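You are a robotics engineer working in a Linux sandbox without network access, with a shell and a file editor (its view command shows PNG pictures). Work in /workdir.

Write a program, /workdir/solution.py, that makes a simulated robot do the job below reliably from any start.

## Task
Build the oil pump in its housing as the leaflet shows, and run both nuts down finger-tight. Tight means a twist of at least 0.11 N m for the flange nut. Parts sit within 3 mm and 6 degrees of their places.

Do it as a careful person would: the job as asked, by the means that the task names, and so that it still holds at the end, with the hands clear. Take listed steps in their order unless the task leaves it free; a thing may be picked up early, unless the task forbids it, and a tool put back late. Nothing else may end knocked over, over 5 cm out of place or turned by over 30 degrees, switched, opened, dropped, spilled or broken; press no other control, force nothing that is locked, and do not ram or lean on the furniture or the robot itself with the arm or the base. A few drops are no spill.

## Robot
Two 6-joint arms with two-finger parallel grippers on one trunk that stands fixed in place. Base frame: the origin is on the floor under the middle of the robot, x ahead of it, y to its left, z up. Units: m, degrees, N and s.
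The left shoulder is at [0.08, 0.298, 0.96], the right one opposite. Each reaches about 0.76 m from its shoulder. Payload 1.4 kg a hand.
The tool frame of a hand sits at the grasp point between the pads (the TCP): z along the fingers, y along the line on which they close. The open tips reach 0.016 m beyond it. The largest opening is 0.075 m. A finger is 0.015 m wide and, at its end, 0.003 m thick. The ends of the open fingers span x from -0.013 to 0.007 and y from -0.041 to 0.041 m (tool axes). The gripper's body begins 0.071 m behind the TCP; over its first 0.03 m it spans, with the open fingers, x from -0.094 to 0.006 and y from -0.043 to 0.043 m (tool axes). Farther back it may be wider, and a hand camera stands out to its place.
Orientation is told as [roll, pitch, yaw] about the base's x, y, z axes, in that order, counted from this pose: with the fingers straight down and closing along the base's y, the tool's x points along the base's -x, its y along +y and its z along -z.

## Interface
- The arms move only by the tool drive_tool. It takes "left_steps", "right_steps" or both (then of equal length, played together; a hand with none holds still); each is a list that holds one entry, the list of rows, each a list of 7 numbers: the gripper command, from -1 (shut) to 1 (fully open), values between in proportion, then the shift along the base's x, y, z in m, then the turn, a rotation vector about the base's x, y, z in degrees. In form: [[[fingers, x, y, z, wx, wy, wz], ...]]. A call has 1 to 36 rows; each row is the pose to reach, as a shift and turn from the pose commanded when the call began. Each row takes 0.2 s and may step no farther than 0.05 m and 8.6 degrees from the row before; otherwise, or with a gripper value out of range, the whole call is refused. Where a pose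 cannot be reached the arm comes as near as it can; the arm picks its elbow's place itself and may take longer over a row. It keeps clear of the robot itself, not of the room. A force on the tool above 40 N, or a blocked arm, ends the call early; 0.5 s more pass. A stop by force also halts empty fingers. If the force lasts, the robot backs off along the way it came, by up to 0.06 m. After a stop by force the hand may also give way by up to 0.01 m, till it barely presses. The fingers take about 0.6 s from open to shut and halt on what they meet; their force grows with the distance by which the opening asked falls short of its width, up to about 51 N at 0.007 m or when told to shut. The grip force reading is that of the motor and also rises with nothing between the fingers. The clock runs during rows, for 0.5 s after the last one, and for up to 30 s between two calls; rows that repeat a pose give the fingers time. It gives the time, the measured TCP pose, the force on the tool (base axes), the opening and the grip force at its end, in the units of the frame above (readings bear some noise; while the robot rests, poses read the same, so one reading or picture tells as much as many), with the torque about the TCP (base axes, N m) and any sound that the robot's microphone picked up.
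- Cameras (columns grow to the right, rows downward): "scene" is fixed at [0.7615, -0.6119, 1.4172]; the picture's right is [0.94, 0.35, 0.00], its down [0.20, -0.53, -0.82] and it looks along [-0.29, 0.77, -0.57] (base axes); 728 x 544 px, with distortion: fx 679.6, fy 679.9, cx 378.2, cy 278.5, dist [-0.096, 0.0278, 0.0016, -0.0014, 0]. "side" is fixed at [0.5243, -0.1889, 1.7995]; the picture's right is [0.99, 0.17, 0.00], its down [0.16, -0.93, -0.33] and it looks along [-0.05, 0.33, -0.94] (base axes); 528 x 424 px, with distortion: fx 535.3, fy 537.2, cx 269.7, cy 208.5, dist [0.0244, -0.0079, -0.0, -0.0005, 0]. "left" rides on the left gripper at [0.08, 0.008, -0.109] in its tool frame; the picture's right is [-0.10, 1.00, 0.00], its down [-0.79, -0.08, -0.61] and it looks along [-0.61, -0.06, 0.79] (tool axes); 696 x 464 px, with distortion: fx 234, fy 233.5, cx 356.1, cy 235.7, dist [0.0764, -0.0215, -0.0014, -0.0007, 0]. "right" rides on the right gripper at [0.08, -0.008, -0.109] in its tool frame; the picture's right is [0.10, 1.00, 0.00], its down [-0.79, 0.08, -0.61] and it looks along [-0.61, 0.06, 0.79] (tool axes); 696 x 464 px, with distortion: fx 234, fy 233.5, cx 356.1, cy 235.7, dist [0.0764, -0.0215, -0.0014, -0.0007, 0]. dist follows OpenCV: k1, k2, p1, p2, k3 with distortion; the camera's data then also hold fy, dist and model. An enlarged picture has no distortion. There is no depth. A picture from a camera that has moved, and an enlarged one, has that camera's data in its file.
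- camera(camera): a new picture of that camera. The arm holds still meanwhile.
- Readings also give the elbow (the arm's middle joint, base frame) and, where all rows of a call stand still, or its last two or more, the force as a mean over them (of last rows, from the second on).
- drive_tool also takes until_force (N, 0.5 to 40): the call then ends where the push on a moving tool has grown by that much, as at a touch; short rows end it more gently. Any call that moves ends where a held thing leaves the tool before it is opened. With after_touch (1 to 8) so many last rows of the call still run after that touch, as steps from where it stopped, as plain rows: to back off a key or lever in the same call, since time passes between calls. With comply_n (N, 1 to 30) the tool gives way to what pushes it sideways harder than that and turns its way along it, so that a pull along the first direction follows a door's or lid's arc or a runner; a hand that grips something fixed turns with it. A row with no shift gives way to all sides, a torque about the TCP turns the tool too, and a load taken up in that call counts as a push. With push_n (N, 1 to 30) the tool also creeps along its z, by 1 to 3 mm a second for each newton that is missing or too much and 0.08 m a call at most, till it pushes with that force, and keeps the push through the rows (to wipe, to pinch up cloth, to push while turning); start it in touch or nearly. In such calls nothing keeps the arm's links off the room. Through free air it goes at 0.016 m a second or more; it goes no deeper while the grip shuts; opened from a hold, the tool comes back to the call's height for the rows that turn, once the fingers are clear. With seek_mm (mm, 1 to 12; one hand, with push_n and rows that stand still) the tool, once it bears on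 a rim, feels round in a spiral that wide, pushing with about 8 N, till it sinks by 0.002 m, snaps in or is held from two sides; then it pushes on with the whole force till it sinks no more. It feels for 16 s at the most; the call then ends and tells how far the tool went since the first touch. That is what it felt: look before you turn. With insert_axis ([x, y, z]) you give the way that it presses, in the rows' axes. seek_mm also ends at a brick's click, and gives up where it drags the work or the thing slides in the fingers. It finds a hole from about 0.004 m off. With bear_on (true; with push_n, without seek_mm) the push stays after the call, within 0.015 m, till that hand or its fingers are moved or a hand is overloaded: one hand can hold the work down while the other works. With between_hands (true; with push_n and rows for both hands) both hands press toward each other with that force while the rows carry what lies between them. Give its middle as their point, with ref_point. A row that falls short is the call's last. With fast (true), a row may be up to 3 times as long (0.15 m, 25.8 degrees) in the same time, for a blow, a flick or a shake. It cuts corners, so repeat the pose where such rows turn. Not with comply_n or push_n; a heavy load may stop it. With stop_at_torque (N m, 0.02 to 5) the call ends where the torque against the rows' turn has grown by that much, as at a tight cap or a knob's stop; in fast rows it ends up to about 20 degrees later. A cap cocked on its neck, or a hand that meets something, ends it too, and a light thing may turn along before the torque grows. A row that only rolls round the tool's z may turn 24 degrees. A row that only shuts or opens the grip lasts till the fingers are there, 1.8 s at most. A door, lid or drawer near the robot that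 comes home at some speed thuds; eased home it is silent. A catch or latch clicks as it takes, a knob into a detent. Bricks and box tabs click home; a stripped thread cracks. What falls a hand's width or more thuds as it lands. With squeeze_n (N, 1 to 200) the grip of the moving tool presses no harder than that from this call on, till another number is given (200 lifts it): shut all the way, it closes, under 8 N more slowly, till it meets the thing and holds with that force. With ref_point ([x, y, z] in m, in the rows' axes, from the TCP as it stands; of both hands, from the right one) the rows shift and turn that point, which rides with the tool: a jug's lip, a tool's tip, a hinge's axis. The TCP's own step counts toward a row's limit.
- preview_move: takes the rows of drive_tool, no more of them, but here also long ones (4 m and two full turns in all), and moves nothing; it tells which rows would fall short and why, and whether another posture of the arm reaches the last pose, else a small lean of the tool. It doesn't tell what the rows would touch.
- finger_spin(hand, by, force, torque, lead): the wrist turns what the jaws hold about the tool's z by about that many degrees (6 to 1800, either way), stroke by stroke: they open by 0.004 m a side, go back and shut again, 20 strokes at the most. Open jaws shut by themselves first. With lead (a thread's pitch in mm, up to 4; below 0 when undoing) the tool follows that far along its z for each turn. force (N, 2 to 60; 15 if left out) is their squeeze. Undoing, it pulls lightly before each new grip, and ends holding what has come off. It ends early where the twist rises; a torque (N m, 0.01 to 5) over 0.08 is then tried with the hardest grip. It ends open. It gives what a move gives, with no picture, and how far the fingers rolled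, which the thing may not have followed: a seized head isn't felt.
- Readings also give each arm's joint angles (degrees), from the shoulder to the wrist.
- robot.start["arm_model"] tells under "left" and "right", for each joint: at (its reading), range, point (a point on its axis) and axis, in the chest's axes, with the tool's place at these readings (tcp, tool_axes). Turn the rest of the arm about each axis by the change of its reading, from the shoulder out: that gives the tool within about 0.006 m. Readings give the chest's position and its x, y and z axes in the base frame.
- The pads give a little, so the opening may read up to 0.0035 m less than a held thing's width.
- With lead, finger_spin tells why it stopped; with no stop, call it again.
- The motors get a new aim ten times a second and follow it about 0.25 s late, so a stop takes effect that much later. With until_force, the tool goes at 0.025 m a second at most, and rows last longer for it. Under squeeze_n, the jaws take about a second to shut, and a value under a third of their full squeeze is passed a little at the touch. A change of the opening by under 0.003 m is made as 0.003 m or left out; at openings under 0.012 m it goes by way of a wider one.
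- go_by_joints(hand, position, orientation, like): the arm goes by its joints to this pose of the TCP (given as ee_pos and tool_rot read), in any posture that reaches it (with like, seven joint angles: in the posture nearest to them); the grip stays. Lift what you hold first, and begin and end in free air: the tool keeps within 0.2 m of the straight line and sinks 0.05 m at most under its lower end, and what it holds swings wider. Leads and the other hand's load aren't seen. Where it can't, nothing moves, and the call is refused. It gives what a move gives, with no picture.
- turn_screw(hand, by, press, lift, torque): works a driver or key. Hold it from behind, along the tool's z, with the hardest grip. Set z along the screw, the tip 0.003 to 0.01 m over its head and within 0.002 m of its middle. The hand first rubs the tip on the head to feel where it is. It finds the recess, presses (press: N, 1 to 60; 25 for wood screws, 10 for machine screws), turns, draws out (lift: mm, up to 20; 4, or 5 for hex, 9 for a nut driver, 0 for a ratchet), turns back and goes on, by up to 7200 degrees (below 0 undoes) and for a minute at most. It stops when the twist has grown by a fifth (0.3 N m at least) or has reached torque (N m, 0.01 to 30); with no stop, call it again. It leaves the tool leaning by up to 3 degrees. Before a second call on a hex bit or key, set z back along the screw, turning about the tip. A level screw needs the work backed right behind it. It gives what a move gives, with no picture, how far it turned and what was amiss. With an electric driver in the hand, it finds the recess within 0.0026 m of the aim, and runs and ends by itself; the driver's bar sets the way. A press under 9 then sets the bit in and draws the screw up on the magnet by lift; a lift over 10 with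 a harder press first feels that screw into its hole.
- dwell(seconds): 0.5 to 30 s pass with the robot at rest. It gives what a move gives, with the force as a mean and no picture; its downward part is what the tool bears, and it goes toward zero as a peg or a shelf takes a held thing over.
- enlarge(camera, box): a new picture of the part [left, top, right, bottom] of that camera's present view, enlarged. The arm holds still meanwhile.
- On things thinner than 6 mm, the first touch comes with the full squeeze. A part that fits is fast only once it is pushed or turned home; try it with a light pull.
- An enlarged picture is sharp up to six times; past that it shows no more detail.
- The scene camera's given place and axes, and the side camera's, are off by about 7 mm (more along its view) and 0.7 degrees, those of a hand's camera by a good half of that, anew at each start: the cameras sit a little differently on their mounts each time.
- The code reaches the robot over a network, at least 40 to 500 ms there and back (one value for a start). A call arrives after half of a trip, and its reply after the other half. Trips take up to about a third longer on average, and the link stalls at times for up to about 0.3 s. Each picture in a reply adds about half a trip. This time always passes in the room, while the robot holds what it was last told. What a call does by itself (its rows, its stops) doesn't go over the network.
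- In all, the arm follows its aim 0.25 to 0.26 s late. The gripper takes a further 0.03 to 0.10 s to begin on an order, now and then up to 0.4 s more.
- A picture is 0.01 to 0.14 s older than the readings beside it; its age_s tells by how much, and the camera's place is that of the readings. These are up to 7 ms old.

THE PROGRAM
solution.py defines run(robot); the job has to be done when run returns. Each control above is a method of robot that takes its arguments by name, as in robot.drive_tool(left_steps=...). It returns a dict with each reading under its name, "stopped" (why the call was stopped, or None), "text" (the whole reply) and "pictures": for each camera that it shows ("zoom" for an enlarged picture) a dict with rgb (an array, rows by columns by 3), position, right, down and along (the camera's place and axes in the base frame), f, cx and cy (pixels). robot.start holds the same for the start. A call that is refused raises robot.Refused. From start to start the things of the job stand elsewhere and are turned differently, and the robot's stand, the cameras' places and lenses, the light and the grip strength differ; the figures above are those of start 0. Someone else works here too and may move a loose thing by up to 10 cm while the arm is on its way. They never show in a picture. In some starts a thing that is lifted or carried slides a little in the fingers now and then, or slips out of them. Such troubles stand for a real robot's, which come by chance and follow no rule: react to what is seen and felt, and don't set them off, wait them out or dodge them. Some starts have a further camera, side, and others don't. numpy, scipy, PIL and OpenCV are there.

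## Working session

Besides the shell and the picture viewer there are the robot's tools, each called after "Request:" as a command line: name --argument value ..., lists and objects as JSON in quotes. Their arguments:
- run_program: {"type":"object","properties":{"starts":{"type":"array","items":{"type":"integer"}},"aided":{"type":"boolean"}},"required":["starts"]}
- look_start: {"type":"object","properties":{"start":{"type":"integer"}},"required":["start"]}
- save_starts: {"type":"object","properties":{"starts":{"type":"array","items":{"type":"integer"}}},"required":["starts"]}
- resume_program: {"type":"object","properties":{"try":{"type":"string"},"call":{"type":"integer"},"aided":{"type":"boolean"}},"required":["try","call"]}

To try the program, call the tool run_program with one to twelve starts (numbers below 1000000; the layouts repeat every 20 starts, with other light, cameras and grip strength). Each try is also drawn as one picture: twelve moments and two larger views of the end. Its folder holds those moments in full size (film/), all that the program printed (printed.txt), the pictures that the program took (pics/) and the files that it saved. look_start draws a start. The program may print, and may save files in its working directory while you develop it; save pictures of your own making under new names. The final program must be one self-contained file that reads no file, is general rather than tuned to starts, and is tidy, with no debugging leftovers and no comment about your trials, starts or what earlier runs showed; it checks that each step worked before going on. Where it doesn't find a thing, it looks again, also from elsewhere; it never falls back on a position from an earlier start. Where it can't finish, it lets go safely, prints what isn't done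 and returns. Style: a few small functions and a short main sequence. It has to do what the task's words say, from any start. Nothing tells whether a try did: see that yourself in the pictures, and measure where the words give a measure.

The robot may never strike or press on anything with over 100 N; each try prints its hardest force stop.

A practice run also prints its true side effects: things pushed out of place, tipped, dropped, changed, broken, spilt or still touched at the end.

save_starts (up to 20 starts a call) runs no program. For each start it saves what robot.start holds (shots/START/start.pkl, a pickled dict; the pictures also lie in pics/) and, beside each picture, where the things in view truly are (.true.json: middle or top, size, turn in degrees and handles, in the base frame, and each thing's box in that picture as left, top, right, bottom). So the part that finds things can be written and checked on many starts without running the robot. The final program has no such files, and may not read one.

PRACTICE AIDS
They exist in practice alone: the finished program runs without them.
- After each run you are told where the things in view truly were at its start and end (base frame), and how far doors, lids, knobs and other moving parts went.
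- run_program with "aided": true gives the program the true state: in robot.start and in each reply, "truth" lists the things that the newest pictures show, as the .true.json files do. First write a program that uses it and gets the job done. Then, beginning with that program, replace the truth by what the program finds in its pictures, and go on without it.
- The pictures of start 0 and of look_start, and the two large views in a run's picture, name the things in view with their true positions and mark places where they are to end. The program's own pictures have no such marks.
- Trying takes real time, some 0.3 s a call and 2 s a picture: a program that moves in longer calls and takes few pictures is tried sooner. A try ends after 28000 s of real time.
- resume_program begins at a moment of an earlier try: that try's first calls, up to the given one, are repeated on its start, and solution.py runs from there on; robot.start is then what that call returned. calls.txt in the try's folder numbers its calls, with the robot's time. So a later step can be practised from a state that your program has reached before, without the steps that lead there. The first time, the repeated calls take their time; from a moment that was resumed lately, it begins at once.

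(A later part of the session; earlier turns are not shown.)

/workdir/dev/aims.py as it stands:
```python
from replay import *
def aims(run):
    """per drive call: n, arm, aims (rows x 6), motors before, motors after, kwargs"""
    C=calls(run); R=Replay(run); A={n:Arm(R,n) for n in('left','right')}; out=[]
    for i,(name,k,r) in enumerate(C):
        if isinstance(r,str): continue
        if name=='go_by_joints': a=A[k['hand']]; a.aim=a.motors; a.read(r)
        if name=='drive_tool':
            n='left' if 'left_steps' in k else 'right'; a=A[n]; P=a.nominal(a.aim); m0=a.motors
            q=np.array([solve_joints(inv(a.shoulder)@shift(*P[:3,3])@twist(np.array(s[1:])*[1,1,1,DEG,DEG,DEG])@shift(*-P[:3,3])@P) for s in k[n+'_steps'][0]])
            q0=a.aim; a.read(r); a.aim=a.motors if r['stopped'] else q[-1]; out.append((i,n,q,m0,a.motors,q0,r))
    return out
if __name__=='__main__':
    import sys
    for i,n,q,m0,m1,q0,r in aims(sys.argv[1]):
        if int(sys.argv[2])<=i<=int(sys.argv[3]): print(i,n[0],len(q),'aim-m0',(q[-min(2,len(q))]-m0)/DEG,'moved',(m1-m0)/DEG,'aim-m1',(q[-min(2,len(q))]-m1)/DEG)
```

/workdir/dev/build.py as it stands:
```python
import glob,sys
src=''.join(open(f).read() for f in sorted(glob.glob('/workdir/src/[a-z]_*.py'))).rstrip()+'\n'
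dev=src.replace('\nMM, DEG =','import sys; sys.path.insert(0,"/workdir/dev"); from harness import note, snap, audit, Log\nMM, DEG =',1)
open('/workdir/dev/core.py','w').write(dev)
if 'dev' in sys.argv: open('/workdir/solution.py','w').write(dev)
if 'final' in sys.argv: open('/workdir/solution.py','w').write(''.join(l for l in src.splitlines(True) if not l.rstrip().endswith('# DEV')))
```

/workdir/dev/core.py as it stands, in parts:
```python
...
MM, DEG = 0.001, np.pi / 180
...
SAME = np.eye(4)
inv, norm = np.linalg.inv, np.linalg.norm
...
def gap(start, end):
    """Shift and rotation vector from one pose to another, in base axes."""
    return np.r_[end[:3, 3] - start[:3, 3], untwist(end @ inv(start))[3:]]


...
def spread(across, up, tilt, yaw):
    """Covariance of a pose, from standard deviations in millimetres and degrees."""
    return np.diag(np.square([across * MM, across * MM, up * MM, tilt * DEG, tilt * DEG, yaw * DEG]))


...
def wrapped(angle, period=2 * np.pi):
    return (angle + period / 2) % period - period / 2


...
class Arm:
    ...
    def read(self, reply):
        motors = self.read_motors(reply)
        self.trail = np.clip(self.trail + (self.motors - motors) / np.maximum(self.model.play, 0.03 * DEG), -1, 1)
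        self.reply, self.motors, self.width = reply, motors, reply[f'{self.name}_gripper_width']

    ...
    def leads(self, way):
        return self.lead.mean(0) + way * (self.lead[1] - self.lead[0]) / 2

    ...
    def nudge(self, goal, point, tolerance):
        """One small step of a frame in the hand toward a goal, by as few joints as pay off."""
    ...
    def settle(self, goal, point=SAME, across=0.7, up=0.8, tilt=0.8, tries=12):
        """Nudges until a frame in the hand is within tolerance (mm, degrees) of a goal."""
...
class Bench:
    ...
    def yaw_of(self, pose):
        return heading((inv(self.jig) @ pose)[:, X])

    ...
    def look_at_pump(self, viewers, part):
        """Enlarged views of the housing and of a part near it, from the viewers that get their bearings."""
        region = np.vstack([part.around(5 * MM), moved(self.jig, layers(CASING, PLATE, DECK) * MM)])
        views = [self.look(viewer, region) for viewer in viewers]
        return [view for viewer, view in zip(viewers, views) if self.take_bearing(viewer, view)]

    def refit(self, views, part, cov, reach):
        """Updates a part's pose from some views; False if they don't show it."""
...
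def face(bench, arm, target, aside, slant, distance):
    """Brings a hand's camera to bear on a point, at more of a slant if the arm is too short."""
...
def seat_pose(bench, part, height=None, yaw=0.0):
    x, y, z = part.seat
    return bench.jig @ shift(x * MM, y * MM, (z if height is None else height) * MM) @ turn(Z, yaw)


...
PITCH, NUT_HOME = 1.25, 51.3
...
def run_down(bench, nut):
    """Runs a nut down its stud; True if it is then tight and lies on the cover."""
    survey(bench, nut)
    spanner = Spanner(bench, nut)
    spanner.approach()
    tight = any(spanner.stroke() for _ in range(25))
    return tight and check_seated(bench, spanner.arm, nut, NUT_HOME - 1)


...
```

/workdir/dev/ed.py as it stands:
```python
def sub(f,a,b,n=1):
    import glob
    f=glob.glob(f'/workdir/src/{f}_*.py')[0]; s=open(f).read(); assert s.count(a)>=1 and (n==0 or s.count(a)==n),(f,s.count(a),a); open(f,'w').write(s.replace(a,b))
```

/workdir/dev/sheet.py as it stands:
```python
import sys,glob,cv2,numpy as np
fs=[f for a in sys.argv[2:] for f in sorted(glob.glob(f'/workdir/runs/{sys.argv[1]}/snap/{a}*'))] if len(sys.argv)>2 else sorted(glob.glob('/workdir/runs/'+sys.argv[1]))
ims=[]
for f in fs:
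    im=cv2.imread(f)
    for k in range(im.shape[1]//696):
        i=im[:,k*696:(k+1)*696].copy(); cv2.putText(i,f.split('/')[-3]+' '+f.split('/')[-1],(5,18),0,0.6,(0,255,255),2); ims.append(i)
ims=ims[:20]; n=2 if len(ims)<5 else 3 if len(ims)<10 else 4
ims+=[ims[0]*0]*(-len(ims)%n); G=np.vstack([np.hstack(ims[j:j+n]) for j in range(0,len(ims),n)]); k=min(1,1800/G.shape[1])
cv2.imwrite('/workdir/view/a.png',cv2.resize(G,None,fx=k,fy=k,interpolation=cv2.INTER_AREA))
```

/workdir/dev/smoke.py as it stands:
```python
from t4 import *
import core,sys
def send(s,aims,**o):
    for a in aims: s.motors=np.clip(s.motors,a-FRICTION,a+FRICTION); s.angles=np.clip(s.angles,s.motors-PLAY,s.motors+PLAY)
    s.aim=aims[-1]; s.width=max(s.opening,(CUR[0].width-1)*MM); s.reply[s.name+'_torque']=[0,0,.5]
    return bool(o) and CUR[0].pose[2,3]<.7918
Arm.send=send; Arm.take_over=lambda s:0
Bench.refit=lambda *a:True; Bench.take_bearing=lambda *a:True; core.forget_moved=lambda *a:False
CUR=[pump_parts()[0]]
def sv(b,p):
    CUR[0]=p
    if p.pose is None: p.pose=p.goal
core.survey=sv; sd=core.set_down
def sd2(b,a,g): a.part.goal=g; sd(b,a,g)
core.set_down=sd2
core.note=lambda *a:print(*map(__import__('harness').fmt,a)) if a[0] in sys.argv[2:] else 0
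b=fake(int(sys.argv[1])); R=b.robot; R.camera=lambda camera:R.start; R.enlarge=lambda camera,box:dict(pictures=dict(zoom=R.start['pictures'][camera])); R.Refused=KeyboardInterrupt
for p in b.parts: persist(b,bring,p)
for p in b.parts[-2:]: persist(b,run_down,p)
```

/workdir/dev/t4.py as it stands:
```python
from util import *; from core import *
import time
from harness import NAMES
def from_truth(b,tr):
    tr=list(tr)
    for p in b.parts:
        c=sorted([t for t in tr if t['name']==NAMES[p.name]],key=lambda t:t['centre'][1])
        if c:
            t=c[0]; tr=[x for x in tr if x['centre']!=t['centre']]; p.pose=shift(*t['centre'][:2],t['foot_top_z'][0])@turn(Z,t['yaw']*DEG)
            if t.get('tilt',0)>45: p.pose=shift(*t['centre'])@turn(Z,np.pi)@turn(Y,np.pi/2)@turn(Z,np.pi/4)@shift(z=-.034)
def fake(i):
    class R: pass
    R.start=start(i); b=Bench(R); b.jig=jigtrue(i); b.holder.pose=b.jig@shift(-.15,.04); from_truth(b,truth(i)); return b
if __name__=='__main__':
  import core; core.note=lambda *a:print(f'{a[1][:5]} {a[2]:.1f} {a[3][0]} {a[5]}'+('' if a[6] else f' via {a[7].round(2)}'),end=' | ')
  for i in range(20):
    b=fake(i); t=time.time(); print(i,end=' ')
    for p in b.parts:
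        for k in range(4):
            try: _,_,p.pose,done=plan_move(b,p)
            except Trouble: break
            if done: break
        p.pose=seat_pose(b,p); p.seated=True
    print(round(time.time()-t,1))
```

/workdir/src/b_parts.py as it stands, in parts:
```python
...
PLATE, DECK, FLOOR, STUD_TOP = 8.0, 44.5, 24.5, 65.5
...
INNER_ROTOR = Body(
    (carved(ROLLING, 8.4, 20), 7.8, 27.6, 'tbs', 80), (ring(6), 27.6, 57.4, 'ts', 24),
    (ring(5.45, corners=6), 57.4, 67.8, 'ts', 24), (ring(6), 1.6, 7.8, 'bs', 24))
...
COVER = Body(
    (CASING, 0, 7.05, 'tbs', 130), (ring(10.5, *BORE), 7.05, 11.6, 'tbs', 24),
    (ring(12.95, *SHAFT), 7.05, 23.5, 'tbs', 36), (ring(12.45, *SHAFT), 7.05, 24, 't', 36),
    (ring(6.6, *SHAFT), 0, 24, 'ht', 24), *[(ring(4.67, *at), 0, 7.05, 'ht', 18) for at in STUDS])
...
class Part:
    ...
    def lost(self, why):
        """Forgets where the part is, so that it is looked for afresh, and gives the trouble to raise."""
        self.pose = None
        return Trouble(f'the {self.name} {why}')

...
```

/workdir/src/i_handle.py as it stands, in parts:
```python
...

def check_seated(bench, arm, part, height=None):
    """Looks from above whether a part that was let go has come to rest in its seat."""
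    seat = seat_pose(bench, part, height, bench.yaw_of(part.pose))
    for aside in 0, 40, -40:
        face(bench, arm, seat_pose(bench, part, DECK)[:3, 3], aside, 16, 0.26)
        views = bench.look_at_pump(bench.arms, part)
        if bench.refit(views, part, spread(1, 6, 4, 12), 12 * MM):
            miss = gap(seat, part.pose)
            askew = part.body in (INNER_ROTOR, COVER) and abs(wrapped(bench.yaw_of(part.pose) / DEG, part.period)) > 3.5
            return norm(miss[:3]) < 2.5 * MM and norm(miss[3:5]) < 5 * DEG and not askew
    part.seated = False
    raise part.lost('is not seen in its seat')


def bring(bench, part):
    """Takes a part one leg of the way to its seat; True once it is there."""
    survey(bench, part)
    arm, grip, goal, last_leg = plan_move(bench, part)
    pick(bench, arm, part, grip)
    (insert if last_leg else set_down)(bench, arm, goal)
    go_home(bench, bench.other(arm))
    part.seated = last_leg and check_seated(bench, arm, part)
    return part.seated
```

```bash
cd /workdir/dev; cat > /tmp/e2.py <<'EOF'
from ed import sub
import re
f='/workdir/src/i_handle.py'; s=open(f).read()
a=s.index('def check_seated'); b=s.index('def bring')
s=s[:a]+'''def look_over(bench, arm, part):
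    """Measures a part on the pump from above, from other sides if need be; False if it is not to be seen."""
    for aside in 0, 40, -40:
        face(bench, arm, seat_pose(bench, part, DECK)[:3, 3], aside, 16, 0.26)
        if bench.refit(bench.look_at_pump(bench.arms, part), part, spread(1, 6, 4, 12), 12 * MM):
            return True
    return False


def check_seated(bench, arm, part):
    """Whether a part that was let go has come to rest in its seat."""
    seat = part.pose
    if not look_over(bench, arm, part):
        raise part.lost('is not seen in its seat')
    miss = gap(seat, part.pose)
    askew = part.body in (INNER_ROTOR, COVER) and abs(wrapped(bench.yaw_of(part.pose) / DEG, part.period)) > 3.5
    return norm(miss[:3]) < 2.5 * MM and norm(miss[3:5]) < 5 * DEG and not askew


'''+s[b:]
open(f,'w').write(s)
sub('j',"return tight and check_seated(bench, spanner.arm, nut, NUT_HOME - 1)","return tight and look_over(bench, spanner.arm, nut) and spanner.height < NUT_HOME + 1.2")
sub('d',"way * (self.lead[1] - self.lead[0]) / 2","way * ((self.lead[1] - self.lead[0]) / 2 + self.model.play)")
EOF
PYTHONPATH=.:$PYTHONPATH python /tmp/e2.py && python build.py dev
sed -i 's/s.motors=np.clip(s.motors,a-FRICTION,a+FRICTION); s.angles=.*/m=np.clip(s.motors,a-FRICTION,a+FRICTION); s.trail=np.clip(s.trail+(s.motors-m)\/np.maximum(PLAY,1e-4),-1,1); s.motors=m/; s/s.reply\[s.name+._torque.\]=\[0,0,.5\]/&; s.reply[s.name+"_grip_force"]=50/' smoke.py; python smoke.py 0 plan strokes TROUBLE 2>&1 | tail -20
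cat > aims17.py <<'EOF'
import sys,importlib
sys.modules['core']=importlib.import_module('core17')
from aims import *
for i,n,q,m0,m1,q0,r in aims(sys.argv[1]):
    if int(sys.argv[2])<=i<=int(sys.argv[3]): a=q[-min(2,len(q))]; print(i,n[0],len(q),'aim-m0',(a-m0)/DEG,'moved',(m1-m0)/DEG,'aim-m1',(a-m1)/DEG)
EOF
python aims17.py 017_start31 300 311
```

```text
plan outer rotor 1.8451 left 234 24 True [0.54 0.2  0.78]
plan inner rotor 0.8894 left 54 30 True [0.54 0.2  0.76]
plan plunger 1.3515 left 312 24 True [0.52 0.24 0.78]
plan spring 1.3231 left 162 24 True [0.52 0.24 0.78]
plan cover 9.4588 left 294 48 False [0.42 0.1  0.74]
plan cover 1.1865 left 6 24 True [0.54 0.2  0.79]
plan first nut 4.2978 left 48 30 True [0.58 0.18 0.8 ]
plan second nut 11.2629 left 60 42 True [0.49 0.22 0.8 ]
strokes 7.5719 0 120 336 36
strokes 5.6307 0 180 306 24
300 l 4 aim-m0 [-0.89  1.93 -0.17 -1.26 -1.08  0.78] moved [-0.42  0.59 -0.05 -0.04 -0.08  0.19] aim-m1 [-0.46  1.35 -0.12 -1.22 -1.01  0.59]
301 l 4 aim-m0 [ 0.91 -1.88 -0.17 -1.35 -1.04 -0.03] moved [ 0.45 -0.05  0.03 -0.09 -0.21  0.  ] aim-m1 [ 0.46 -1.83 -0.2  -1.26 -0.83 -0.04]
302 l 4 aim-m0 [-0.94 -1.99 -0.17 -1.4   0.1  -0.03] moved [-0.5   0.05 -0.1  -0.28 -0.01  0.  ] aim-m1 [-0.44 -2.03 -0.07 -1.12  0.11 -0.04]
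303 l 4 aim-m0 [ 1.06 -2.17 -0.17  0.98  0.1  -0.03] moved [ 0.67 -0.01  0.02  0.49 -0.1  -0.  ] aim-m1 [ 0.39 -2.16 -0.19  0.49  0.2  -0.03]
304 l 4 aim-m0 [-1.22 -2.32 -0.17 -1.53  1.26 -0.03] moved [-0.89 -0.01 -0.03 -0.43  0.41 -0.  ] aim-m1 [-0.33 -2.31 -0.14 -1.11  0.85 -0.03]
305 l 4 aim-m0 [ 1.32 -2.44 -0.17 -0.19 -0.1   0.62] moved [ 0.88  0.02 -0.27  0.02 -0.08 -0.  ] aim-m1 [ 0.44 -2.46  0.1  -0.21 -0.02  0.62]
306 l 4 aim-m0 [-1.11 -2.53 -0.17  1.07 -0.02 -0.02] moved [-0.72 -0.46  0.1   0.02 -0.01  0.  ] aim-m1 [-0.39 -2.07 -0.27  1.05 -0.01 -0.02]
307 l 4 aim-m0 [ 1.06  1.74 -0.17  1.1  -0.01 -0.02] moved [ 0.67  0.02  0.02  0.31 -0.01  0.  ] aim-m1 [ 0.39  1.72 -0.19  0.79  0.   -0.03]
308 l 4 aim-m0 [-1.03  1.81 -0.17 -0.2   0.   -0.81] moved [-0.67  0.14 -0.25  0.04  0.02 -0.31] aim-m1 [-0.36  1.66  0.07 -0.24 -0.02 -0.5 ]
309 l 4 aim-m0 [ 1.04  1.79 -0.17  0.97 -0.02  0.12] moved [ 0.54 -0.06  0.14  0.16  0.07  0.01] aim-m1 [ 0.5   1.84 -0.32  0.81 -0.09  0.11]
310 l 4 aim-m0 [-0.83  1.89 -0.17 -1.35 -0.09  0.88] moved [-0.46  0.44  0.09 -0.12  0.02  0.19] aim-m1 [-0.37  1.45 -0.26 -1.23 -0.11  0.68]
311 l 4 aim-m0 [ 0.99 -2.52 -0.17 -1.37 -0.1  -0.  ] moved [ 0.51 -0.18 -0.03 -0.   -0.1   0.  ] aim-m1 [ 0.48 -2.34 -0.14 -1.36  0.   -0.  ]
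```

```bash
cd /workdir/dev; cat > /tmp/e3.py <<'EOF'
from ed import sub
sub('d','''    def settle(self, goal, point=SAME, across=0.7, up=0.8, tilt=0.8, tries=12):
        """Nudges until a frame in the hand is within tolerance (mm, degrees) of a goal."""
        tolerance = np.sqrt(np.diag(spread(across, up, tilt, tilt)))
        for _ in range(tries):
            if abs(gap(self.tool @ point, goal) / tolerance).max() < 1:
                return True
            self.nudge(goal, point, tolerance)
        return False
''','''    def settle(self, goal, point=SAME, across=0.7, up=0.8, tilt=0.8):
        """Nudges a frame in the hand to a goal; the tolerance (mm, degrees) widens the longer it takes."""
        tolerance = np.sqrt(np.diag(spread(across, up, tilt, tilt)))
        for count in range(16):
            if abs(gap(self.tool @ point, goal) / tolerance).max() < 1 + (count / 10) ** 3:
                break
            self.nudge(goal, point, tolerance)
''')
EOF
PYTHONPATH=.:$PYTHONPATH python /tmp/e3.py && python build.py dev && cp core.py core18.py && python smoke.py 12 plan strokes TROUBLE 2>&1 | tail -12
```

```text
plan outer rotor 1.6761 left 12 24 True [0.52 0.07 0.78]
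plan inner rotor 1.0495 left 252 24 True [0.52 0.07 0.76]
plan plunger 1.7255 left 36 30 True [0.54 0.11 0.78]
plan spring 2.0746 left 84 30 True [0.54 0.11 0.78]
plan cover 2.7967 left 84 42 True [0.52 0.07 0.79]
plan first nut 2.8277 left 30 30 True [0.54 0.02 0.8 ]
plan second nut 2.0228 left 270 24 True [0.5  0.12 0.8 ]
strokes 8.0036 0 120 0 36
strokes 6.028 0 180 342 24
```

Request:
run_program --starts '[32,35,100,112,114,118]'

```text
start 32: the program ran to its end; ended at 1664 s after 844 calls; force stops 0; side effects: none; picture: runs/018_start32/film.png
truly, at the start (base frame, m): outer rotor middle [0.395, 0.156, 0.75], turned -50.0 degrees; inner rotor middle [0.288, 0.146, 0.774], turned 50.0 degrees; relief plunger middle [0.52, 0.31, 0.75], turned -32.0 degrees; relief spring middle [0.633, 0.197, 0.751], turned -94.0 degrees; pump cover middle [0.616, 0.005, 0.752], turned -84.0 degrees; flange nut middle [0.372, 0.085, 0.745], turned 59.0 degrees; flange nut middle [0.435, -0.007, 0.745], turned -46.0 degrees; panel cover middle [0.49, -0.37, 0.768], turned -90.0 degrees; pump relay middle [0.63, -0.396, 0.764], turned -90.0 degrees; horn relay middle [0.63, -0.448, 0.764], turned -90.0 degrees; fan relay middle [0.63, -0.344, 0.764], turned -90.0 degrees; fan relay middle [0.63, -0.292, 0.764], turned -90.0 degrees
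truly, at the end (base frame, m): inner rotor middle [0.52, 0.066, 0.79], turned 91.0 degrees; pump cover middle [0.52, 0.07, 0.796], turned -89.0 degrees; flange nut middle [0.503, 0.117, 0.796], turned 60.0 degrees; flange nut middle [0.537, 0.023, 0.797], turned 121.0 degrees; panel cover middle [0.49, -0.37, 0.768], turned -90.0 degrees; horn relay middle [0.63, -0.448, 0.764], turned -90.0 degrees; pump relay middle [0.63, -0.396, 0.764], turned -90.0 degrees; fan relay middle [0.63, -0.344, 0.764], turned -90.0 degrees; fan relay middle [0.63, -0.292, 0.764], turned -90.0 degrees
Setback: something has been moved
The pump is built and both nuts are tight.

start 35: the program ran to its end; ended at 1148 s after 813 calls; force stops 0; side effects: none; picture: runs/018_start35/film.png
truly, at the start (base frame, m): outer rotor middle [0.479, 0.214, 0.75], turned 144.0 degrees; inner rotor middle [0.467, -0.198, 0.774], turned 2.0 degrees; relief plunger middle [0.446, -0.15, 0.75], turned 145.0 degrees; relief spring middle [0.441, 0.063, 0.751], turned -171.0 degrees; pump cover middle [0.635, -0.137, 0.752], turned 155.0 degrees; flange nut middle [0.609, -0.263, 0.745], turned -156.0 degrees; flange nut middle [0.423, -0.099, 0.745], turned 116.0 degrees; panel cover middle [0.49, -0.47, 0.768], turned -90.0 degrees; pump relay middle [0.63, -0.496, 0.764], turned -90.0 degrees; fan relay middle [0.63, -0.444, 0.764], turned -90.0 degrees; horn relay middle [0.63, -0.548, 0.764], turned -90.0 degrees; fan relay middle [0.63, -0.392, 0.764], turned -90.0 degrees
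truly, at the end (base frame, m): outer rotor middle [0.52, -0.03, 0.774], turned 123.0 degrees; inner rotor middle [0.52, -0.034, 0.79], turned -1.0 degrees; relief spring middle [0.441, 0.063, 0.751], turned -171.0 degrees; pump cover middle [0.635, -0.137, 0.752], turned 155.0 degrees; flange nut middle [0.609, -0.263, 0.745], turned -156.0 degrees; flange nut middle [0.423, -0.099, 0.745], turned 116.0 degrees; panel cover middle [0.49, -0.47, 0.768], turned -90.0 degrees; pump relay middle [0.63, -0.496, 0.764], turned -90.0 degrees; fan relay middle [0.63, -0.444, 0.764], turned -90.0 degrees; horn relay middle [0.63, -0.548, 0.764], turned -90.0 degrees; fan relay middle [0.63, -0.392, 0.764], turned -90.0 degrees
Setback: the plunger does not get between the fingers
Setback: the plunger is not to be seen
Setback: the plunger is not to be seen
Setback: the plunger is not to be seen
Setback: the plunger is not to be seen
Setback: the plunger is not to be seen
Setback: the plunger is not to be seen
Setback: the plunger is not to be seen
Setback: the plunger is not to be seen
Not done: fit the plunger, fit the spring, fit the cover, fit the first nut, fit the second nut, tighten the first nut, tighten the second nut.

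start 100: the program ran to its end; ended at 502 s after 337 calls; force stops 0; side effects: none; picture: runs/018_start100/film.png
truly, at the start (base frame, m): outer rotor middle [0.551, 0.341, 0.75], turned 132.0 degrees; inner rotor middle [0.457, 0.005, 0.774], turned -114.0 degrees; relief plunger middle [0.368, 0.198, 0.75], turned 29.0 degrees; relief spring middle [0.385, 0.444, 0.751], turned -139.0 degrees; pump cover middle [0.679, 0.012, 0.752], turned 45.0 degrees; flange nut middle [0.62, 0.153, 0.745], turned -19.0 degrees; flange nut middle [0.529, 0.1, 0.745], turned -14.0 degrees
truly, at the end (base frame, m): outer rotor middle [0.53, 0.205, 0.774], turned 103.0 degrees; inner rotor middle [0.533, 0.203, 0.79], turned -45.0 degrees; relief spring middle [0.516, 0.248, 0.781], turned -174.0 degrees; pump cover middle [0.679, 0.012, 0.752], turned 45.0 degrees; flange nut middle [0.62, 0.153, 0.745], turned -19.0 degrees; flange nut middle [0.529, 0.1, 0.745], turned -14.0 degrees
Setback: the cover cannot be gripped where it is
Setback: the cover cannot be gripped where it is
Setback: the cover cannot be gripped where it is
Setback: the cover cannot be gripped where it is
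Setback: the cover cannot be gripped where it is
Setback: the cover cannot be gripped where it is
Setback: the cover cannot be gripped where it is
Setback: the cover cannot be gripped where it is
Setback: the cover cannot be gripped where it is
Setback: the cover cannot be gripped where it is
Not done: fit the cover, fit the first nut, fit the second nut, tighten the first nut, tighten the second nut.

start 112: the program ran to its end; ended at 1814 s after 903 calls; force stops 0; side effects: none; picture: runs/018_start112/film.png
truly, at the start (base frame, m): outer rotor middle [0.395, 0.156, 0.75], turned -50.0 degrees; inner rotor middle [0.288, 0.146, 0.774], turned 50.0 degrees; relief plunger middle [0.52, 0.31, 0.75], turned -32.0 degrees; relief spring middle [0.633, 0.197, 0.751], turned -94.0 degrees; pump cover middle [0.616, 0.005, 0.752], turned -84.0 degrees; flange nut middle [0.372, 0.085, 0.745], turned 59.0 degrees; flange nut middle [0.435, -0.007, 0.745], turned -46.0 degrees; panel cover middle [0.49, -0.37, 0.768], turned -90.0 degrees; pump relay middle [0.63, -0.396, 0.764], turned -90.0 degrees; horn relay middle [0.63, -0.448, 0.764], turned -90.0 degrees; fan relay middle [0.63, -0.344, 0.764], turned -90.0 degrees; fan relay middle [0.63, -0.292, 0.764], turned -90.0 degrees
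truly, at the end (base frame, m): inner rotor middle [0.52, 0.067, 0.79], turned 90.0 degrees; pump cover middle [0.52, 0.071, 0.796], turned -90.0 degrees; flange nut middle [0.503, 0.117, 0.796], turned 49.0 degrees; flange nut middle [0.537, 0.023, 0.797], turned 121.0 degrees; panel cover middle [0.49, -0.37, 0.768], turned -90.0 degrees; horn relay middle [0.63, -0.448, 0.764], turned -90.0 degrees; pump relay middle [0.63, -0.396, 0.764], turned -90.0 degrees; fan relay middle [0.63, -0.344, 0.764], turned -90.0 degrees
Setback: something has been moved
The pump is built and both nuts are tight.

start 114: the program ran to its end; ended at 1998 s after 931 calls; force stops 0; side effects: none; picture: runs/018_start114/film.png
truly, at the start (base frame, m): outer rotor middle [0.642, -0.073, 0.75], turned -111.0 degrees; inner rotor middle [0.474, 0.153, 0.753], turned -89.0 degrees; relief plunger middle [0.564, 0.196, 0.75], turned -156.0 degrees; relief spring middle [0.671, 0.027, 0.751], turned 116.0 degrees; pump cover middle [0.416, 0.043, 0.752], turned 76.0 degrees; flange nut middle [0.526, -0.233, 0.745], turned 8.0 degrees; flange nut middle [0.405, -0.3, 0.745], turned -98.0 degrees; panel cover middle [0.49, -0.47, 0.768], turned -90.0 degrees
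truly, at the end (base frame, m): inner rotor middle [0.52, -0.034, 0.79], turned -1.0 degrees; pump cover middle [0.519, -0.031, 0.796], turned -90.0 degrees; flange nut middle [0.537, -0.077, 0.796], turned 35.0 degrees; flange nut middle [0.503, 0.017, 0.796], turned -68.0 degrees; panel cover middle [0.49, -0.47, 0.768], turned -90.0 degrees; pump relay middle [0.63, -0.496, 0.764], turned -90.0 degrees; horn relay middle [0.63, -0.548, 0.764], turned -90.0 degrees; fan relay middle [0.63, -0.444, 0.764], turned -90.0 degrees; fan relay middle [0.63, -0.392, 0.764], turned -90.0 degrees
Setback: stopped in row 5 (right hand): the held thing left the tool; the commanded pose is now the measured one
The pump is built and both nuts are tight.

start 118: the program ran to its end; ended at 1786 s after 720 calls; force stops 0; side effects: none; picture: runs/018_start118/film.png
truly, at the start (base frame, m): outer rotor middle [0.628, 0.018, 0.75], turned 119.0 degrees; inner rotor middle [0.387, 0.196, 0.774], turned -36.0 degrees; relief plunger middle [0.449, 0.116, 0.75], turned -53.0 degrees; relief spring middle [0.455, -0.005, 0.751], turned 22.0 degrees; pump cover middle [0.46, -0.186, 0.752], turned 106.0 degrees; flange nut middle [0.443, 0.065, 0.745], turned 76.0 degrees; flange nut middle [0.406, 0.096, 0.745], turned 159.0 degrees; panel cover middle [0.49, -0.47, 0.768], turned -90.0 degrees
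truly, at the end (base frame, m): inner rotor middle [0.52, -0.034, 0.79], turned -90.0 degrees; pump cover middle [0.52, -0.03, 0.796], turned -91.0 degrees; flange nut middle [0.503, 0.017, 0.796], turned 39.0 degrees; flange nut middle [0.537, -0.077, 0.796], turned 103.0 degrees; panel cover middle [0.49, -0.47, 0.768], turned -90.0 degrees; pump relay middle [0.63, -0.496, 0.764], turned -90.0 degrees; horn relay middle [0.63, -0.548, 0.764], turned -90.0 degrees; fan relay middle [0.63, -0.444, 0.764], turned -90.0 degrees; fan relay middle [0.63, -0.392, 0.764], turned -90.0 degrees
The pump is built and both nuts are tight.
```

```bash
cd /workdir/dev; grep -n "TROUBLE\|plan \|DONE" ../runs/018_start35/log.txt | cut -c1-150 | head -30; grep -n "TROUBLE\|plan \|DONE" ../runs/018_start100/log.txt | cut -c1-150 | head -16; grep "AT cover" ../runs/018_start100/log.txt | tail -2;  grep "AT cover" ../runs/017_start20/log.txt | head -1; grep "AT cover" ../runs/017_start40/log.txt | head -1
```

```text
3:[1 0] DONE find the housing
24:[19 35] DONE calibrate the left arm
43:[33 66] DONE calibrate the right arm
101:[71 121] plan outer rotor 2.5483 left 276 36 True [ 0.53 -0.03  0.78]
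201:[153 244] DONE fit the outer rotor
220:[159 253] plan inner rotor 1.001 right 24 30 True [ 0.53 -0.04  0.76]
291:[207 334] plan inner rotor 1.5457 right 24 30 True [ 0.53 -0.04  0.76]
370:[261 422] plan inner rotor 2.0454 left 324 36 True [ 0.53 -0.04  0.76]
423:[303 497] DONE fit the inner rotor
440:[309 506] plan plunger 2.1373 right 18 36 True [0.55 0.01 0.78]
533:[376 621] plan plunger 20.328 right 24 36 True [0.55 0.01 0.78]
562:[400 661] TROUBLE the plunger does not get between the fingers
635:[452 732] TROUBLE the plunger is not to be seen
707:[504 788] TROUBLE the plunger is not to be seen
780:[556 846] TROUBLE the plunger is not to be seen
853:[609 906] TROUBLE the plunger is not to be seen
925:[661 966] TROUBLE the plunger is not to be seen
994:[706 1021] TROUBLE the plunger is not to be seen
1068:[761 1086] TROUBLE the plunger is not to be seen
1140:[813 1148] TROUBLE the plunger is not to be seen
3:[1 0] DONE find the housing
24:[19 34] DONE calibrate the left arm
43:[33 68] DONE calibrate the right arm
75:[57 76] plan outer rotor 1.8122 left 306 24 True [0.54 0.21 0.78]
131:[99 158] DONE fit the outer rotor
150:[105 165] plan inner rotor 0.863 left 234 30 True [0.54 0.21 0.76]
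213:[154 242] DONE fit the inner rotor
230:[160 249] plan plunger 1.3368 left 336 24 True [0.52 0.25 0.78]
311:[222 335] DONE fit the plunger
326:[228 341] plan spring 1.3309 left 24 24 True [0.52 0.25 0.78]
391:[277 420] DONE fit the spring
404:[283 427] plan cover inf left 0 -42 True [0.54 0.21 0.79]
405:[283 427] TROUBLE the cover cannot be gripped where it is
417:[289 427] plan cover inf left 0 -42 True [0.54 0.21 0.79]
418:[289 427] TROUBLE the cover cannot be gripped where it is
430:[295 427] plan cover inf left 0 -42 True [0.54 0.21 0.79]
[331 427]   AT cover [241.4, -31.8, 12.0] 90.3 0.1
[337 427]   AT cover [241.4, -31.8, 12.0] 90.3 0.1
[59 83]   AT cover [241.3, -32.0, 12.0] 90.3 0.1
[59 80]   AT cover [241.5, -32.0, 12.0] 90.3 0.2
```

```bash
cd /workdir/dev; for r in 018_start32 018_start112; do echo $r; grep -E "strokes|stroke |tighten|DONE t" ../runs/$r/log.txt | cut -c1-100 | awk '/strokes/{print} {a[NR]=$0} /DONE/{for(i=NR-9;i<=NR;i++) print a[i]}' | head -12; grep -B3 "DONE tighten" ../runs/$r/log.txt | grep refit; done
```

```text
018_start32
[559 941] strokes 9.5495 0 120 6 48
[644 1148] stroke 55.2999 120.4255 0.2174 0.012
[649 1164] stroke 54.8707 119.9983 -0.1725 0.0119
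[658 1186] stroke 54.4058 115.57 -0.1005 0.0119
[669 1210] stroke 53.8809 117.8136 0.5412 0.012
[677 1228] stroke 53.4734 117.6548 0.4812 0.012
[684 1248] stroke 53.1029 120.5658 0.3216 0.0144
[691 1266] stroke 52.6564 117.0031 0.0665 0.0119
[706 1294] tighten 2 49.2462 [0.36, -0.23, 0.52] 0.0145
[706 1294] stroke 52.3149 121.4629 49.2462 0.0145
[711 1301] DONE tighten the first nut
[717 1309] strokes 7.1197 0 120 12 30
[711 1301] refit first nut [0.9  0.82] [-1.36  0.12  0.25 -0.98 -0.24  5.88]
[842 1655] refit second nut [0.88] [-0.18 -0.44  0.07 -0.02 -0.67  1.59]
018_start112
[585 1032] strokes 9.4725 0 120 6 48
[747 1403] tighten 8 41.6108 [0.0, -0.17, 0.11] 0.0144
[748 1404] tighten 10 39.7502 [0.03, -0.14, 0.13] 0.0144
[749 1405] tighten 12 37.8514 [0.01, -0.14, 0.11] 0.0144
[750 1406] tighten 14 35.4982 [-0.01, -0.13, 0.14] 0.0144
[751 1407] tighten 16 33.9135 [0.03, -0.1, 0.1] 0.0144
[751 1407] stroke 53.0057 124.307 33.9135 0.0144
[759 1426] stroke 52.5249 100.1295 0.3811 0.012
[768 1445] tighten 2 48.2626 [0.35, -0.13, 0.45] 0.0144
[768 1445] stroke 52.2578 123.7298 48.2626 0.0144
[773 1453] DONE tighten the first nut
[779 1462] strokes 7.1617 0 120 12 30
[773 1453] refit first nut [0.94 0.86] [-0.54 -0.37  0.22 -0.72 -0.09  5.85]
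[901 1806] refit second nut [0.96] [-0.26 -0.4   0.26  0.19 -0.64  0.94]
```

```bash
cd /workdir/dev; ./lg 018_start35 0 72 "vote|spots|lag|travel" | cut -c1-120 | head -70
```

```text
[1 0] recognise 107 [0.83] [[527.0, -32.0, 740.0]]
[1 0] DONE find the housing
[10 16] fingers 0.9589 [-0.48  2.02  1.22  0.25 -0.07 -0.12]
[11 16] bearing left 0.8981 [-10.77  -2.3   -2.81  -1.6    1.     0.53]
[13 21] bearing left 0.7897 [-1.48  2.07  2.72  0.2  -0.09 -0.01]
[15 25] bearing left 0.8283 [ 0.17  0.21 -0.32 -0.35 -0.09  0.16]
[17 30] bearing left 0.819 [ 0.64 -0.13  1.15 -0.01  0.09  0.19]
[19 35] bearing left 0.8354 [-0.47  0.73 -0.68  0.09 -0.05  0.02]
[19 35] DONE calibrate the left arm
[24 48] fingers 0.9932 [-4.23 -3.33 -0.01 -0.01  0.15 -0.01]
[25 48] bearing right 0.9203 [-12.13   1.33  -6.98  -0.66   0.99   1.41]
[27 52] bearing right 0.8416 [-3.25 -0.86  2.3   0.49  1.14  0.17]
[29 57] bearing right 0.8925 [-0.66  0.72 -0.58  0.13  0.12  0.12]
[31 61] bearing right 0.8724 [ 1.42  1.59  0.83  0.35 -0.69 -0.03]
[33 66] bearing right 0.8447 [-0.79  0.61  0.54 -0.06 -0.05 -0.04]
[33 66] DONE calibrate the right arm
[36 73] bearing side 0.782 [-1.78 -1.59  4.5  -0.22 -0.8  -0.04]
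[37 73] bearing scene 0.9302 [ 1.55 13.16 12.61  0.2  -1.21 -0.18]
[41 73] bearing left 0.8147 [ 6.34 -1.33 -1.11  0.3  -0.4  -0.08]
[41 73] bearing right 0.9104 [ 1.76 -1.61 -2.05 -0.59 -0.26  0.15]
[43 73] recognise 38 [0.93, 0.91] [[568.0, 118.0, 740.0], [566.0, 118.0, 740.0]]
[45 73] recognise 64 [0.84, 0.86] [[642.0, -137.0, 740.0], [643.0, -138.0, 740.0]]
[45 73] recognise 28 [0.3, 0.21] [[645.0, -127.0, 740.0], [647.0, -122.0, 740.0]]
[45 73] recognise 40 [0.31, 0.41] [[621.0, -98.0, 753.0], [632.0, -118.0, 753.0]]
[47 73] recognise 40 [0.22, 0.25] [[534.0, 184.0, 753.0], [483.0, 245.0, 753.0]]
[47 73] recognise 28 [0.88, 0.85] [[487.0, 212.0, 740.0], [485.0, 211.0, 740.0]]
[49 73] recognise 40 [0.85, 0.88] [[477.0, -199.0, 740.0], [475.0, -200.0, 740.0]]
[51 73] recognise 12 [0.62, 0.78] [[449.0, 60.0, 740.0], [448.0, 61.0, 740.0]]
[53 73] recognise 10 [0.36, 0.38] [[463.0, -141.0, 740.0], [456.0, -159.0, 740.0]]
[53 73] recognise 12 [0.88, 0.91] [[455.0, -151.0, 740.0], [454.0, -152.0, 740.0]]
[55 73] recognise 10 [0.99, 0.88] [[432.0, -100.0, 740.0], [431.0, -102.0, 740.0]]
[57 73] recognise 10 [0.96, 0.91] [[618.0, -264.0, 740.0], [618.0, -264.0, 740.0]]
[57 73]   AT outer rotor [-243.7, -39.7, 10.0] 162.1 0.3
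[57 73]   AT inner rotor [167.6, -52.3, 34.7] 92.3 0.2
[57 73]   AT plunger [118.8, -73.6, 10.1] 89.6 0.2
[57 73]   AT spring None
[57 73]   AT cover [106.1, 114.4, 12.0] -115.0 0.3
[57 73]   AT first nut [67.8, -95.8, 5.7] 86.0 0.3
[57 73]   AT second nut [232.5, 89.0, 5.5] 112.4 0.2
[57 73]   AT holder [-150.1, 40.6, 8.1] 90.1 0.3
[65 105] bearing left 0.8439 [ 2.12 -0.12  1.31 -0.04 -0.33 -0.03]
[65 105] bearing right 0.8939 [ 1.17  2.44 -0.53  0.12 -0.17  0.03]
[67 105] recognise 12 [0.96, 0.84] [[448.0, 61.0, 740.0], [450.0, 60.0, 740.0]]
[67 105]   AT outer rotor [-243.7, -39.7, 10.0] 162.1 0.3
[67 105]   AT inner rotor [167.6, -52.3, 34.7] 92.3 0.2
[67 105]   AT plunger [118.8, -73.6, 10.1] 89.6 0.2
[67 105]   AT spring [-92.5, -78.2, 11.0] 89.9 0.8
[67 105]   AT cover [106.1, 114.4, 12.0] -115.0 0.3
[67 105]   AT first nut [67.8, -95.8, 5.7] 86.0 0.3
[67 105]   AT second nut [232.5, 89.0, 5.5] 112.4 0.2
[67 105]   AT holder [-150.1, 40.6, 8.1] 90.1 0.3
[71 121] plan outer rotor 2.5483 left 276 36 True [ 0.53 -0.03  0.78]
```

```bash
cd /workdir/dev; ./lg 018_start35 140 153 "vote|spots|AT |lag|travel"; ./lg 018_start35 186 207 "vote|spots|AT |lag|travel"; ./lg 018_start35 252 256 "vote|spots|AT |lag|travel"; ./lg 018_start35 300 303 "vote|spots|AT |lag|travel"; ./lg 018_start35 360 376 "vote|spots|AT [cfsh]|lag|travel"
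```

```text
[144 225] bearing left 0.8639 [-0.19  0.   -0.01  0.03  0.06  0.04]
[144 225] bearing right 0.9414 [-0.02  0.01  0.01  0.03  0.01  0.03]
[144 225] refit outer rotor [0.86 0.91] [ 0.07  0.02  0.04 -0.06 -0.12  0.08]
[144 225] hover [ 0.12 -0.46 -1.83 -0.32 -0.42  0.01]
[145 228] down 0.004 0 [-0.08 -0.31 -4.21 -0.04 -0.12 -0.08] [-0.8, -0.5, -1.2]
[146 230] down 0.0 0 [ 0.47 -0.38  1.99 -0.09 -0.31 -0.01] [-1.6, 0.2, -0.2]
[153 244] bearing left 0.8704 [ 0.02 -0.06 -0.65  0.01  0.18  0.01]
[153 244] bearing right 0.9462 [-1.23 -0.14  0.44 -0.16 -0.04  0.08]
[153 244] refit outer rotor [0.77 0.88] [ 0.13 -0.07 -0.07 -0.03 -0.08 -0.46]
[153 244] DONE fit the outer rotor
[188 300] bearing left 0.9093 [-0.03 -0.26 -0.2  -0.04  0.   -0.06]
[188 300] bearing right 0.9591 [-0.18 -0.17  0.25 -0.06 -0.01 -0.03]
[188 300] refit inner rotor [0.88 0.91] [-0.05  0.06 -0.04 -0.03  0.13 -0.05]
[188 300] hover [ 0.03  0.   -1.48  0.04 -0.19  0.17]
[189 303] down 0.016 0 [  0.91   0.95 -15.81   0.19  -0.14  -0.12] [-2.2, -1.6, 0.0]
[190 305] down 0.012 0 [  0.9    0.67 -11.03   0.08  -0.17   0.07] [-5.6, -4.0, -1.7]
[191 307] down 0.008 0 [ 1.18  0.85 -6.54  0.08 -0.16  0.07] [1.5, 0.6, -1.3]
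[192 308] down 0.004 0 [ 0.6   0.53 -3.44  0.07 -0.16  0.07] [2.5, 0.9, -0.1]
[193 310] down 0.0 0 [ 0.4   0.41  0.55 -0.12  0.17  0.06] [-3.5, -0.9, -0.4]
[201 326] bearing left 0.9288 [ 1.32 -0.08 -0.25  0.13 -0.04  0.06]
[201 326] bearing right 0.9 [ 0.53 -0.9   0.85  0.03  0.03 -0.2 ]
[201 326] refit inner rotor [0.93 0.92] [-0.07 -0.02 -0.12 -0.06  0.06 -4.92]
[207 334] bearing left 0.8769 [ 0.76 -2.29 -1.56 -0.03 -0.24  0.  ]
[207 334] bearing right 0.9196 [ 0.73  1.31 -0.02  0.05 -0.28  0.05]
[207 334] plan inner rotor 1.5457 right 24 30 True [ 0.53 -0.04  0.76]
[255 414] bearing left 0.8871 [ 0.62 -0.79  0.28  0.04  0.02 -0.  ]
[255 414] bearing right 0.8742 [-0.62  0.73  0.3  -0.02  0.02  0.09]
[255 414] refit inner rotor [0.94 0.92] [-0.07 -0.01 -0.12 -0.01  0.01 -7.06]
[303 497] bearing left 0.9046 [ 0.37 -0.25  0.78  0.03 -0.11 -0.14]
[303 497] bearing right 0.9153 [-0.15  0.11 -0.09 -0.24 -0.12  0.03]
[303 497] refit inner rotor [0.9  0.95] [ 0.16  0.08 -0.13 -0.03  0.04 -0.39]
[303 497] DONE fit the inner rotor
[361 594] bearing left 0.887 [ 0.   -0.1  -0.03 -0.05  0.02 -0.03]
[361 594] bearing right 0.9366 [ 0.38  0.06  0.36  0.01 -0.04  0.06]
[361 594] refit plunger [0.92 0.74] [ 0.01 -0.02  0.   -0.02  0.02  0.01]
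[361 594] hover [-0.05 -0.2  -2.76 -0.17 -0.26 -0.21]
[362 597] down 0.004 0 [ 0.59 -0.72 -3.28 -0.14 -0.22 -0.05] [2.6, 0.1, -0.3]
[363 598] down 0.0 0 [ 0.77 -0.44 -0.93 -0.17 -0.04 -0.15] [-0.2, -0.2, -0.7]
[370 612] bearing left 0.8828 [ 1.17 -0.22  0.43  0.11 -0.06  0.06]
[370 612] bearing right 0.8773 [-0.67  0.83  0.21 -0.    0.03  0.18]
[370 612] refit plunger [0.51 0.49] [ 1.11  0.18 13.98 -0.6  -3.5  -0.95]
[376 621] bearing left 0.8819 [ 0.66 -2.42 -1.65 -0.1  -0.17 -0.01]
[376 621] bearing right 0.9313 [ 1.04  1.7   0.29  0.01 -0.29 -0.01]
[376 621]   AT plunger [-40.3, 20.5, 34.0] 113.3 3.5
[376 621] plan plunger 20.328 right 24 36 True [0.55 0.01 0.78]
```

```bash
cd /workdir/dev; python sheet.py 018_start35 0370 0201; for r in ../runs/01[5-8]*/log.txt; do grep -B1 "DONE fit the \(plunger\|spring\)" $r | grep refit | sed 's/.*refit //' | cut -c1-48 | tr '\n' ' '; echo; done
```

```text
plunger [0.87] [-0.07 -0.18 -0.88  1.05  1.96  0 spring [0.79] [-0.21 -0.28 -0.13  1.44 -0.23 -0. 
plunger [0.96] [-0.05  0.08 -0.25 -1.25  0.79  0 spring [0.58 0.85] [-0.62  0.69 -0.23 -0.95  0.2 
plunger [0.87] [ 0.04  0.1  -0.38  0.59  2.   -0 spring [0.85 0.58] [-0.16 -0.17 -0.95  0.52 -1.3 
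plunger [0.92] [ 0.04  0.09 -0.25  0.31  1.49  0 spring [0.78] [-0.04  0.22 -0.37 -1.23  0.74 -0. 
plunger [1.] [-0.05  0.07 -0.07 -0.59  0.55 -0.7 spring [0.88 0.59] [ 0.21 -0.42 -1.11  0.67  0.9 
plunger [0.93] [-0.01 -0.05  0.03  0.79  1.24  0 spring [0.84 0.66] [-0.35  0.09 -0.97  1.14 -1.1 

plunger [1.] [ 0.01 -0.01  0.34  0.33  0.71  0.6 spring [0.67 0.73] [-0.48 -0.4  -0.09 -2.62 -1.6 
plunger [1.] [ 0.04 -0.02  0.27 -0.25  0.51 -0.0 spring [0.89] [-0.52  0.48  0.22 -0.06 -1.5   0. 
plunger [0.87] [-0.03 -0.07 -0.2   1.05  1.69 -0 spring [0.86] [-0.16 -0.02  0.6  -1.04 -0.07  0. 
plunger [0.93] [-0.04 -0.15 -0.74  0.98  1.98  0 spring [0.72] [-0.18 -0.36 -1.92 -2.42 -0.72 -0. 
plunger [0.96] [ 0.02  0.07 -0.42  0.57  1.66 -0 spring [0.88 0.57] [-0.29  0.05 -0.28  1.81  1.2 
plunger [0.87] [-0.06 -0.02 -1.31  0.23  1.89  0 spring [0.81] [-0.03  0.04 -1.43 -0.15  0.11 -0. 
plunger [0.92] [ 0.01  0.   -0.17  0.56  1.58  0 spring [0.91] [ 0.04  0.64 -0.35 -0.68  0.04  0. 
plunger [0.89] [ 0.02  0.   -0.01  0.82  1.29  0 spring [0.95 0.52] [ 0.42  0.34 -0.6  -1.27  0.3 
plunger [1.] [-0.02  0.07  0.32 -0.53  0.36 -0.2 spring [0.8  0.77] [-0.35 -0.39 -0.06 -1.23 -0.8 
plunger [0.88] [-0.02 -0.07 -0.08  1.06  1.34 -0 spring [0.72] [-0.27  0.4  -0.47 -0.97 -0.64 -1. 
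```

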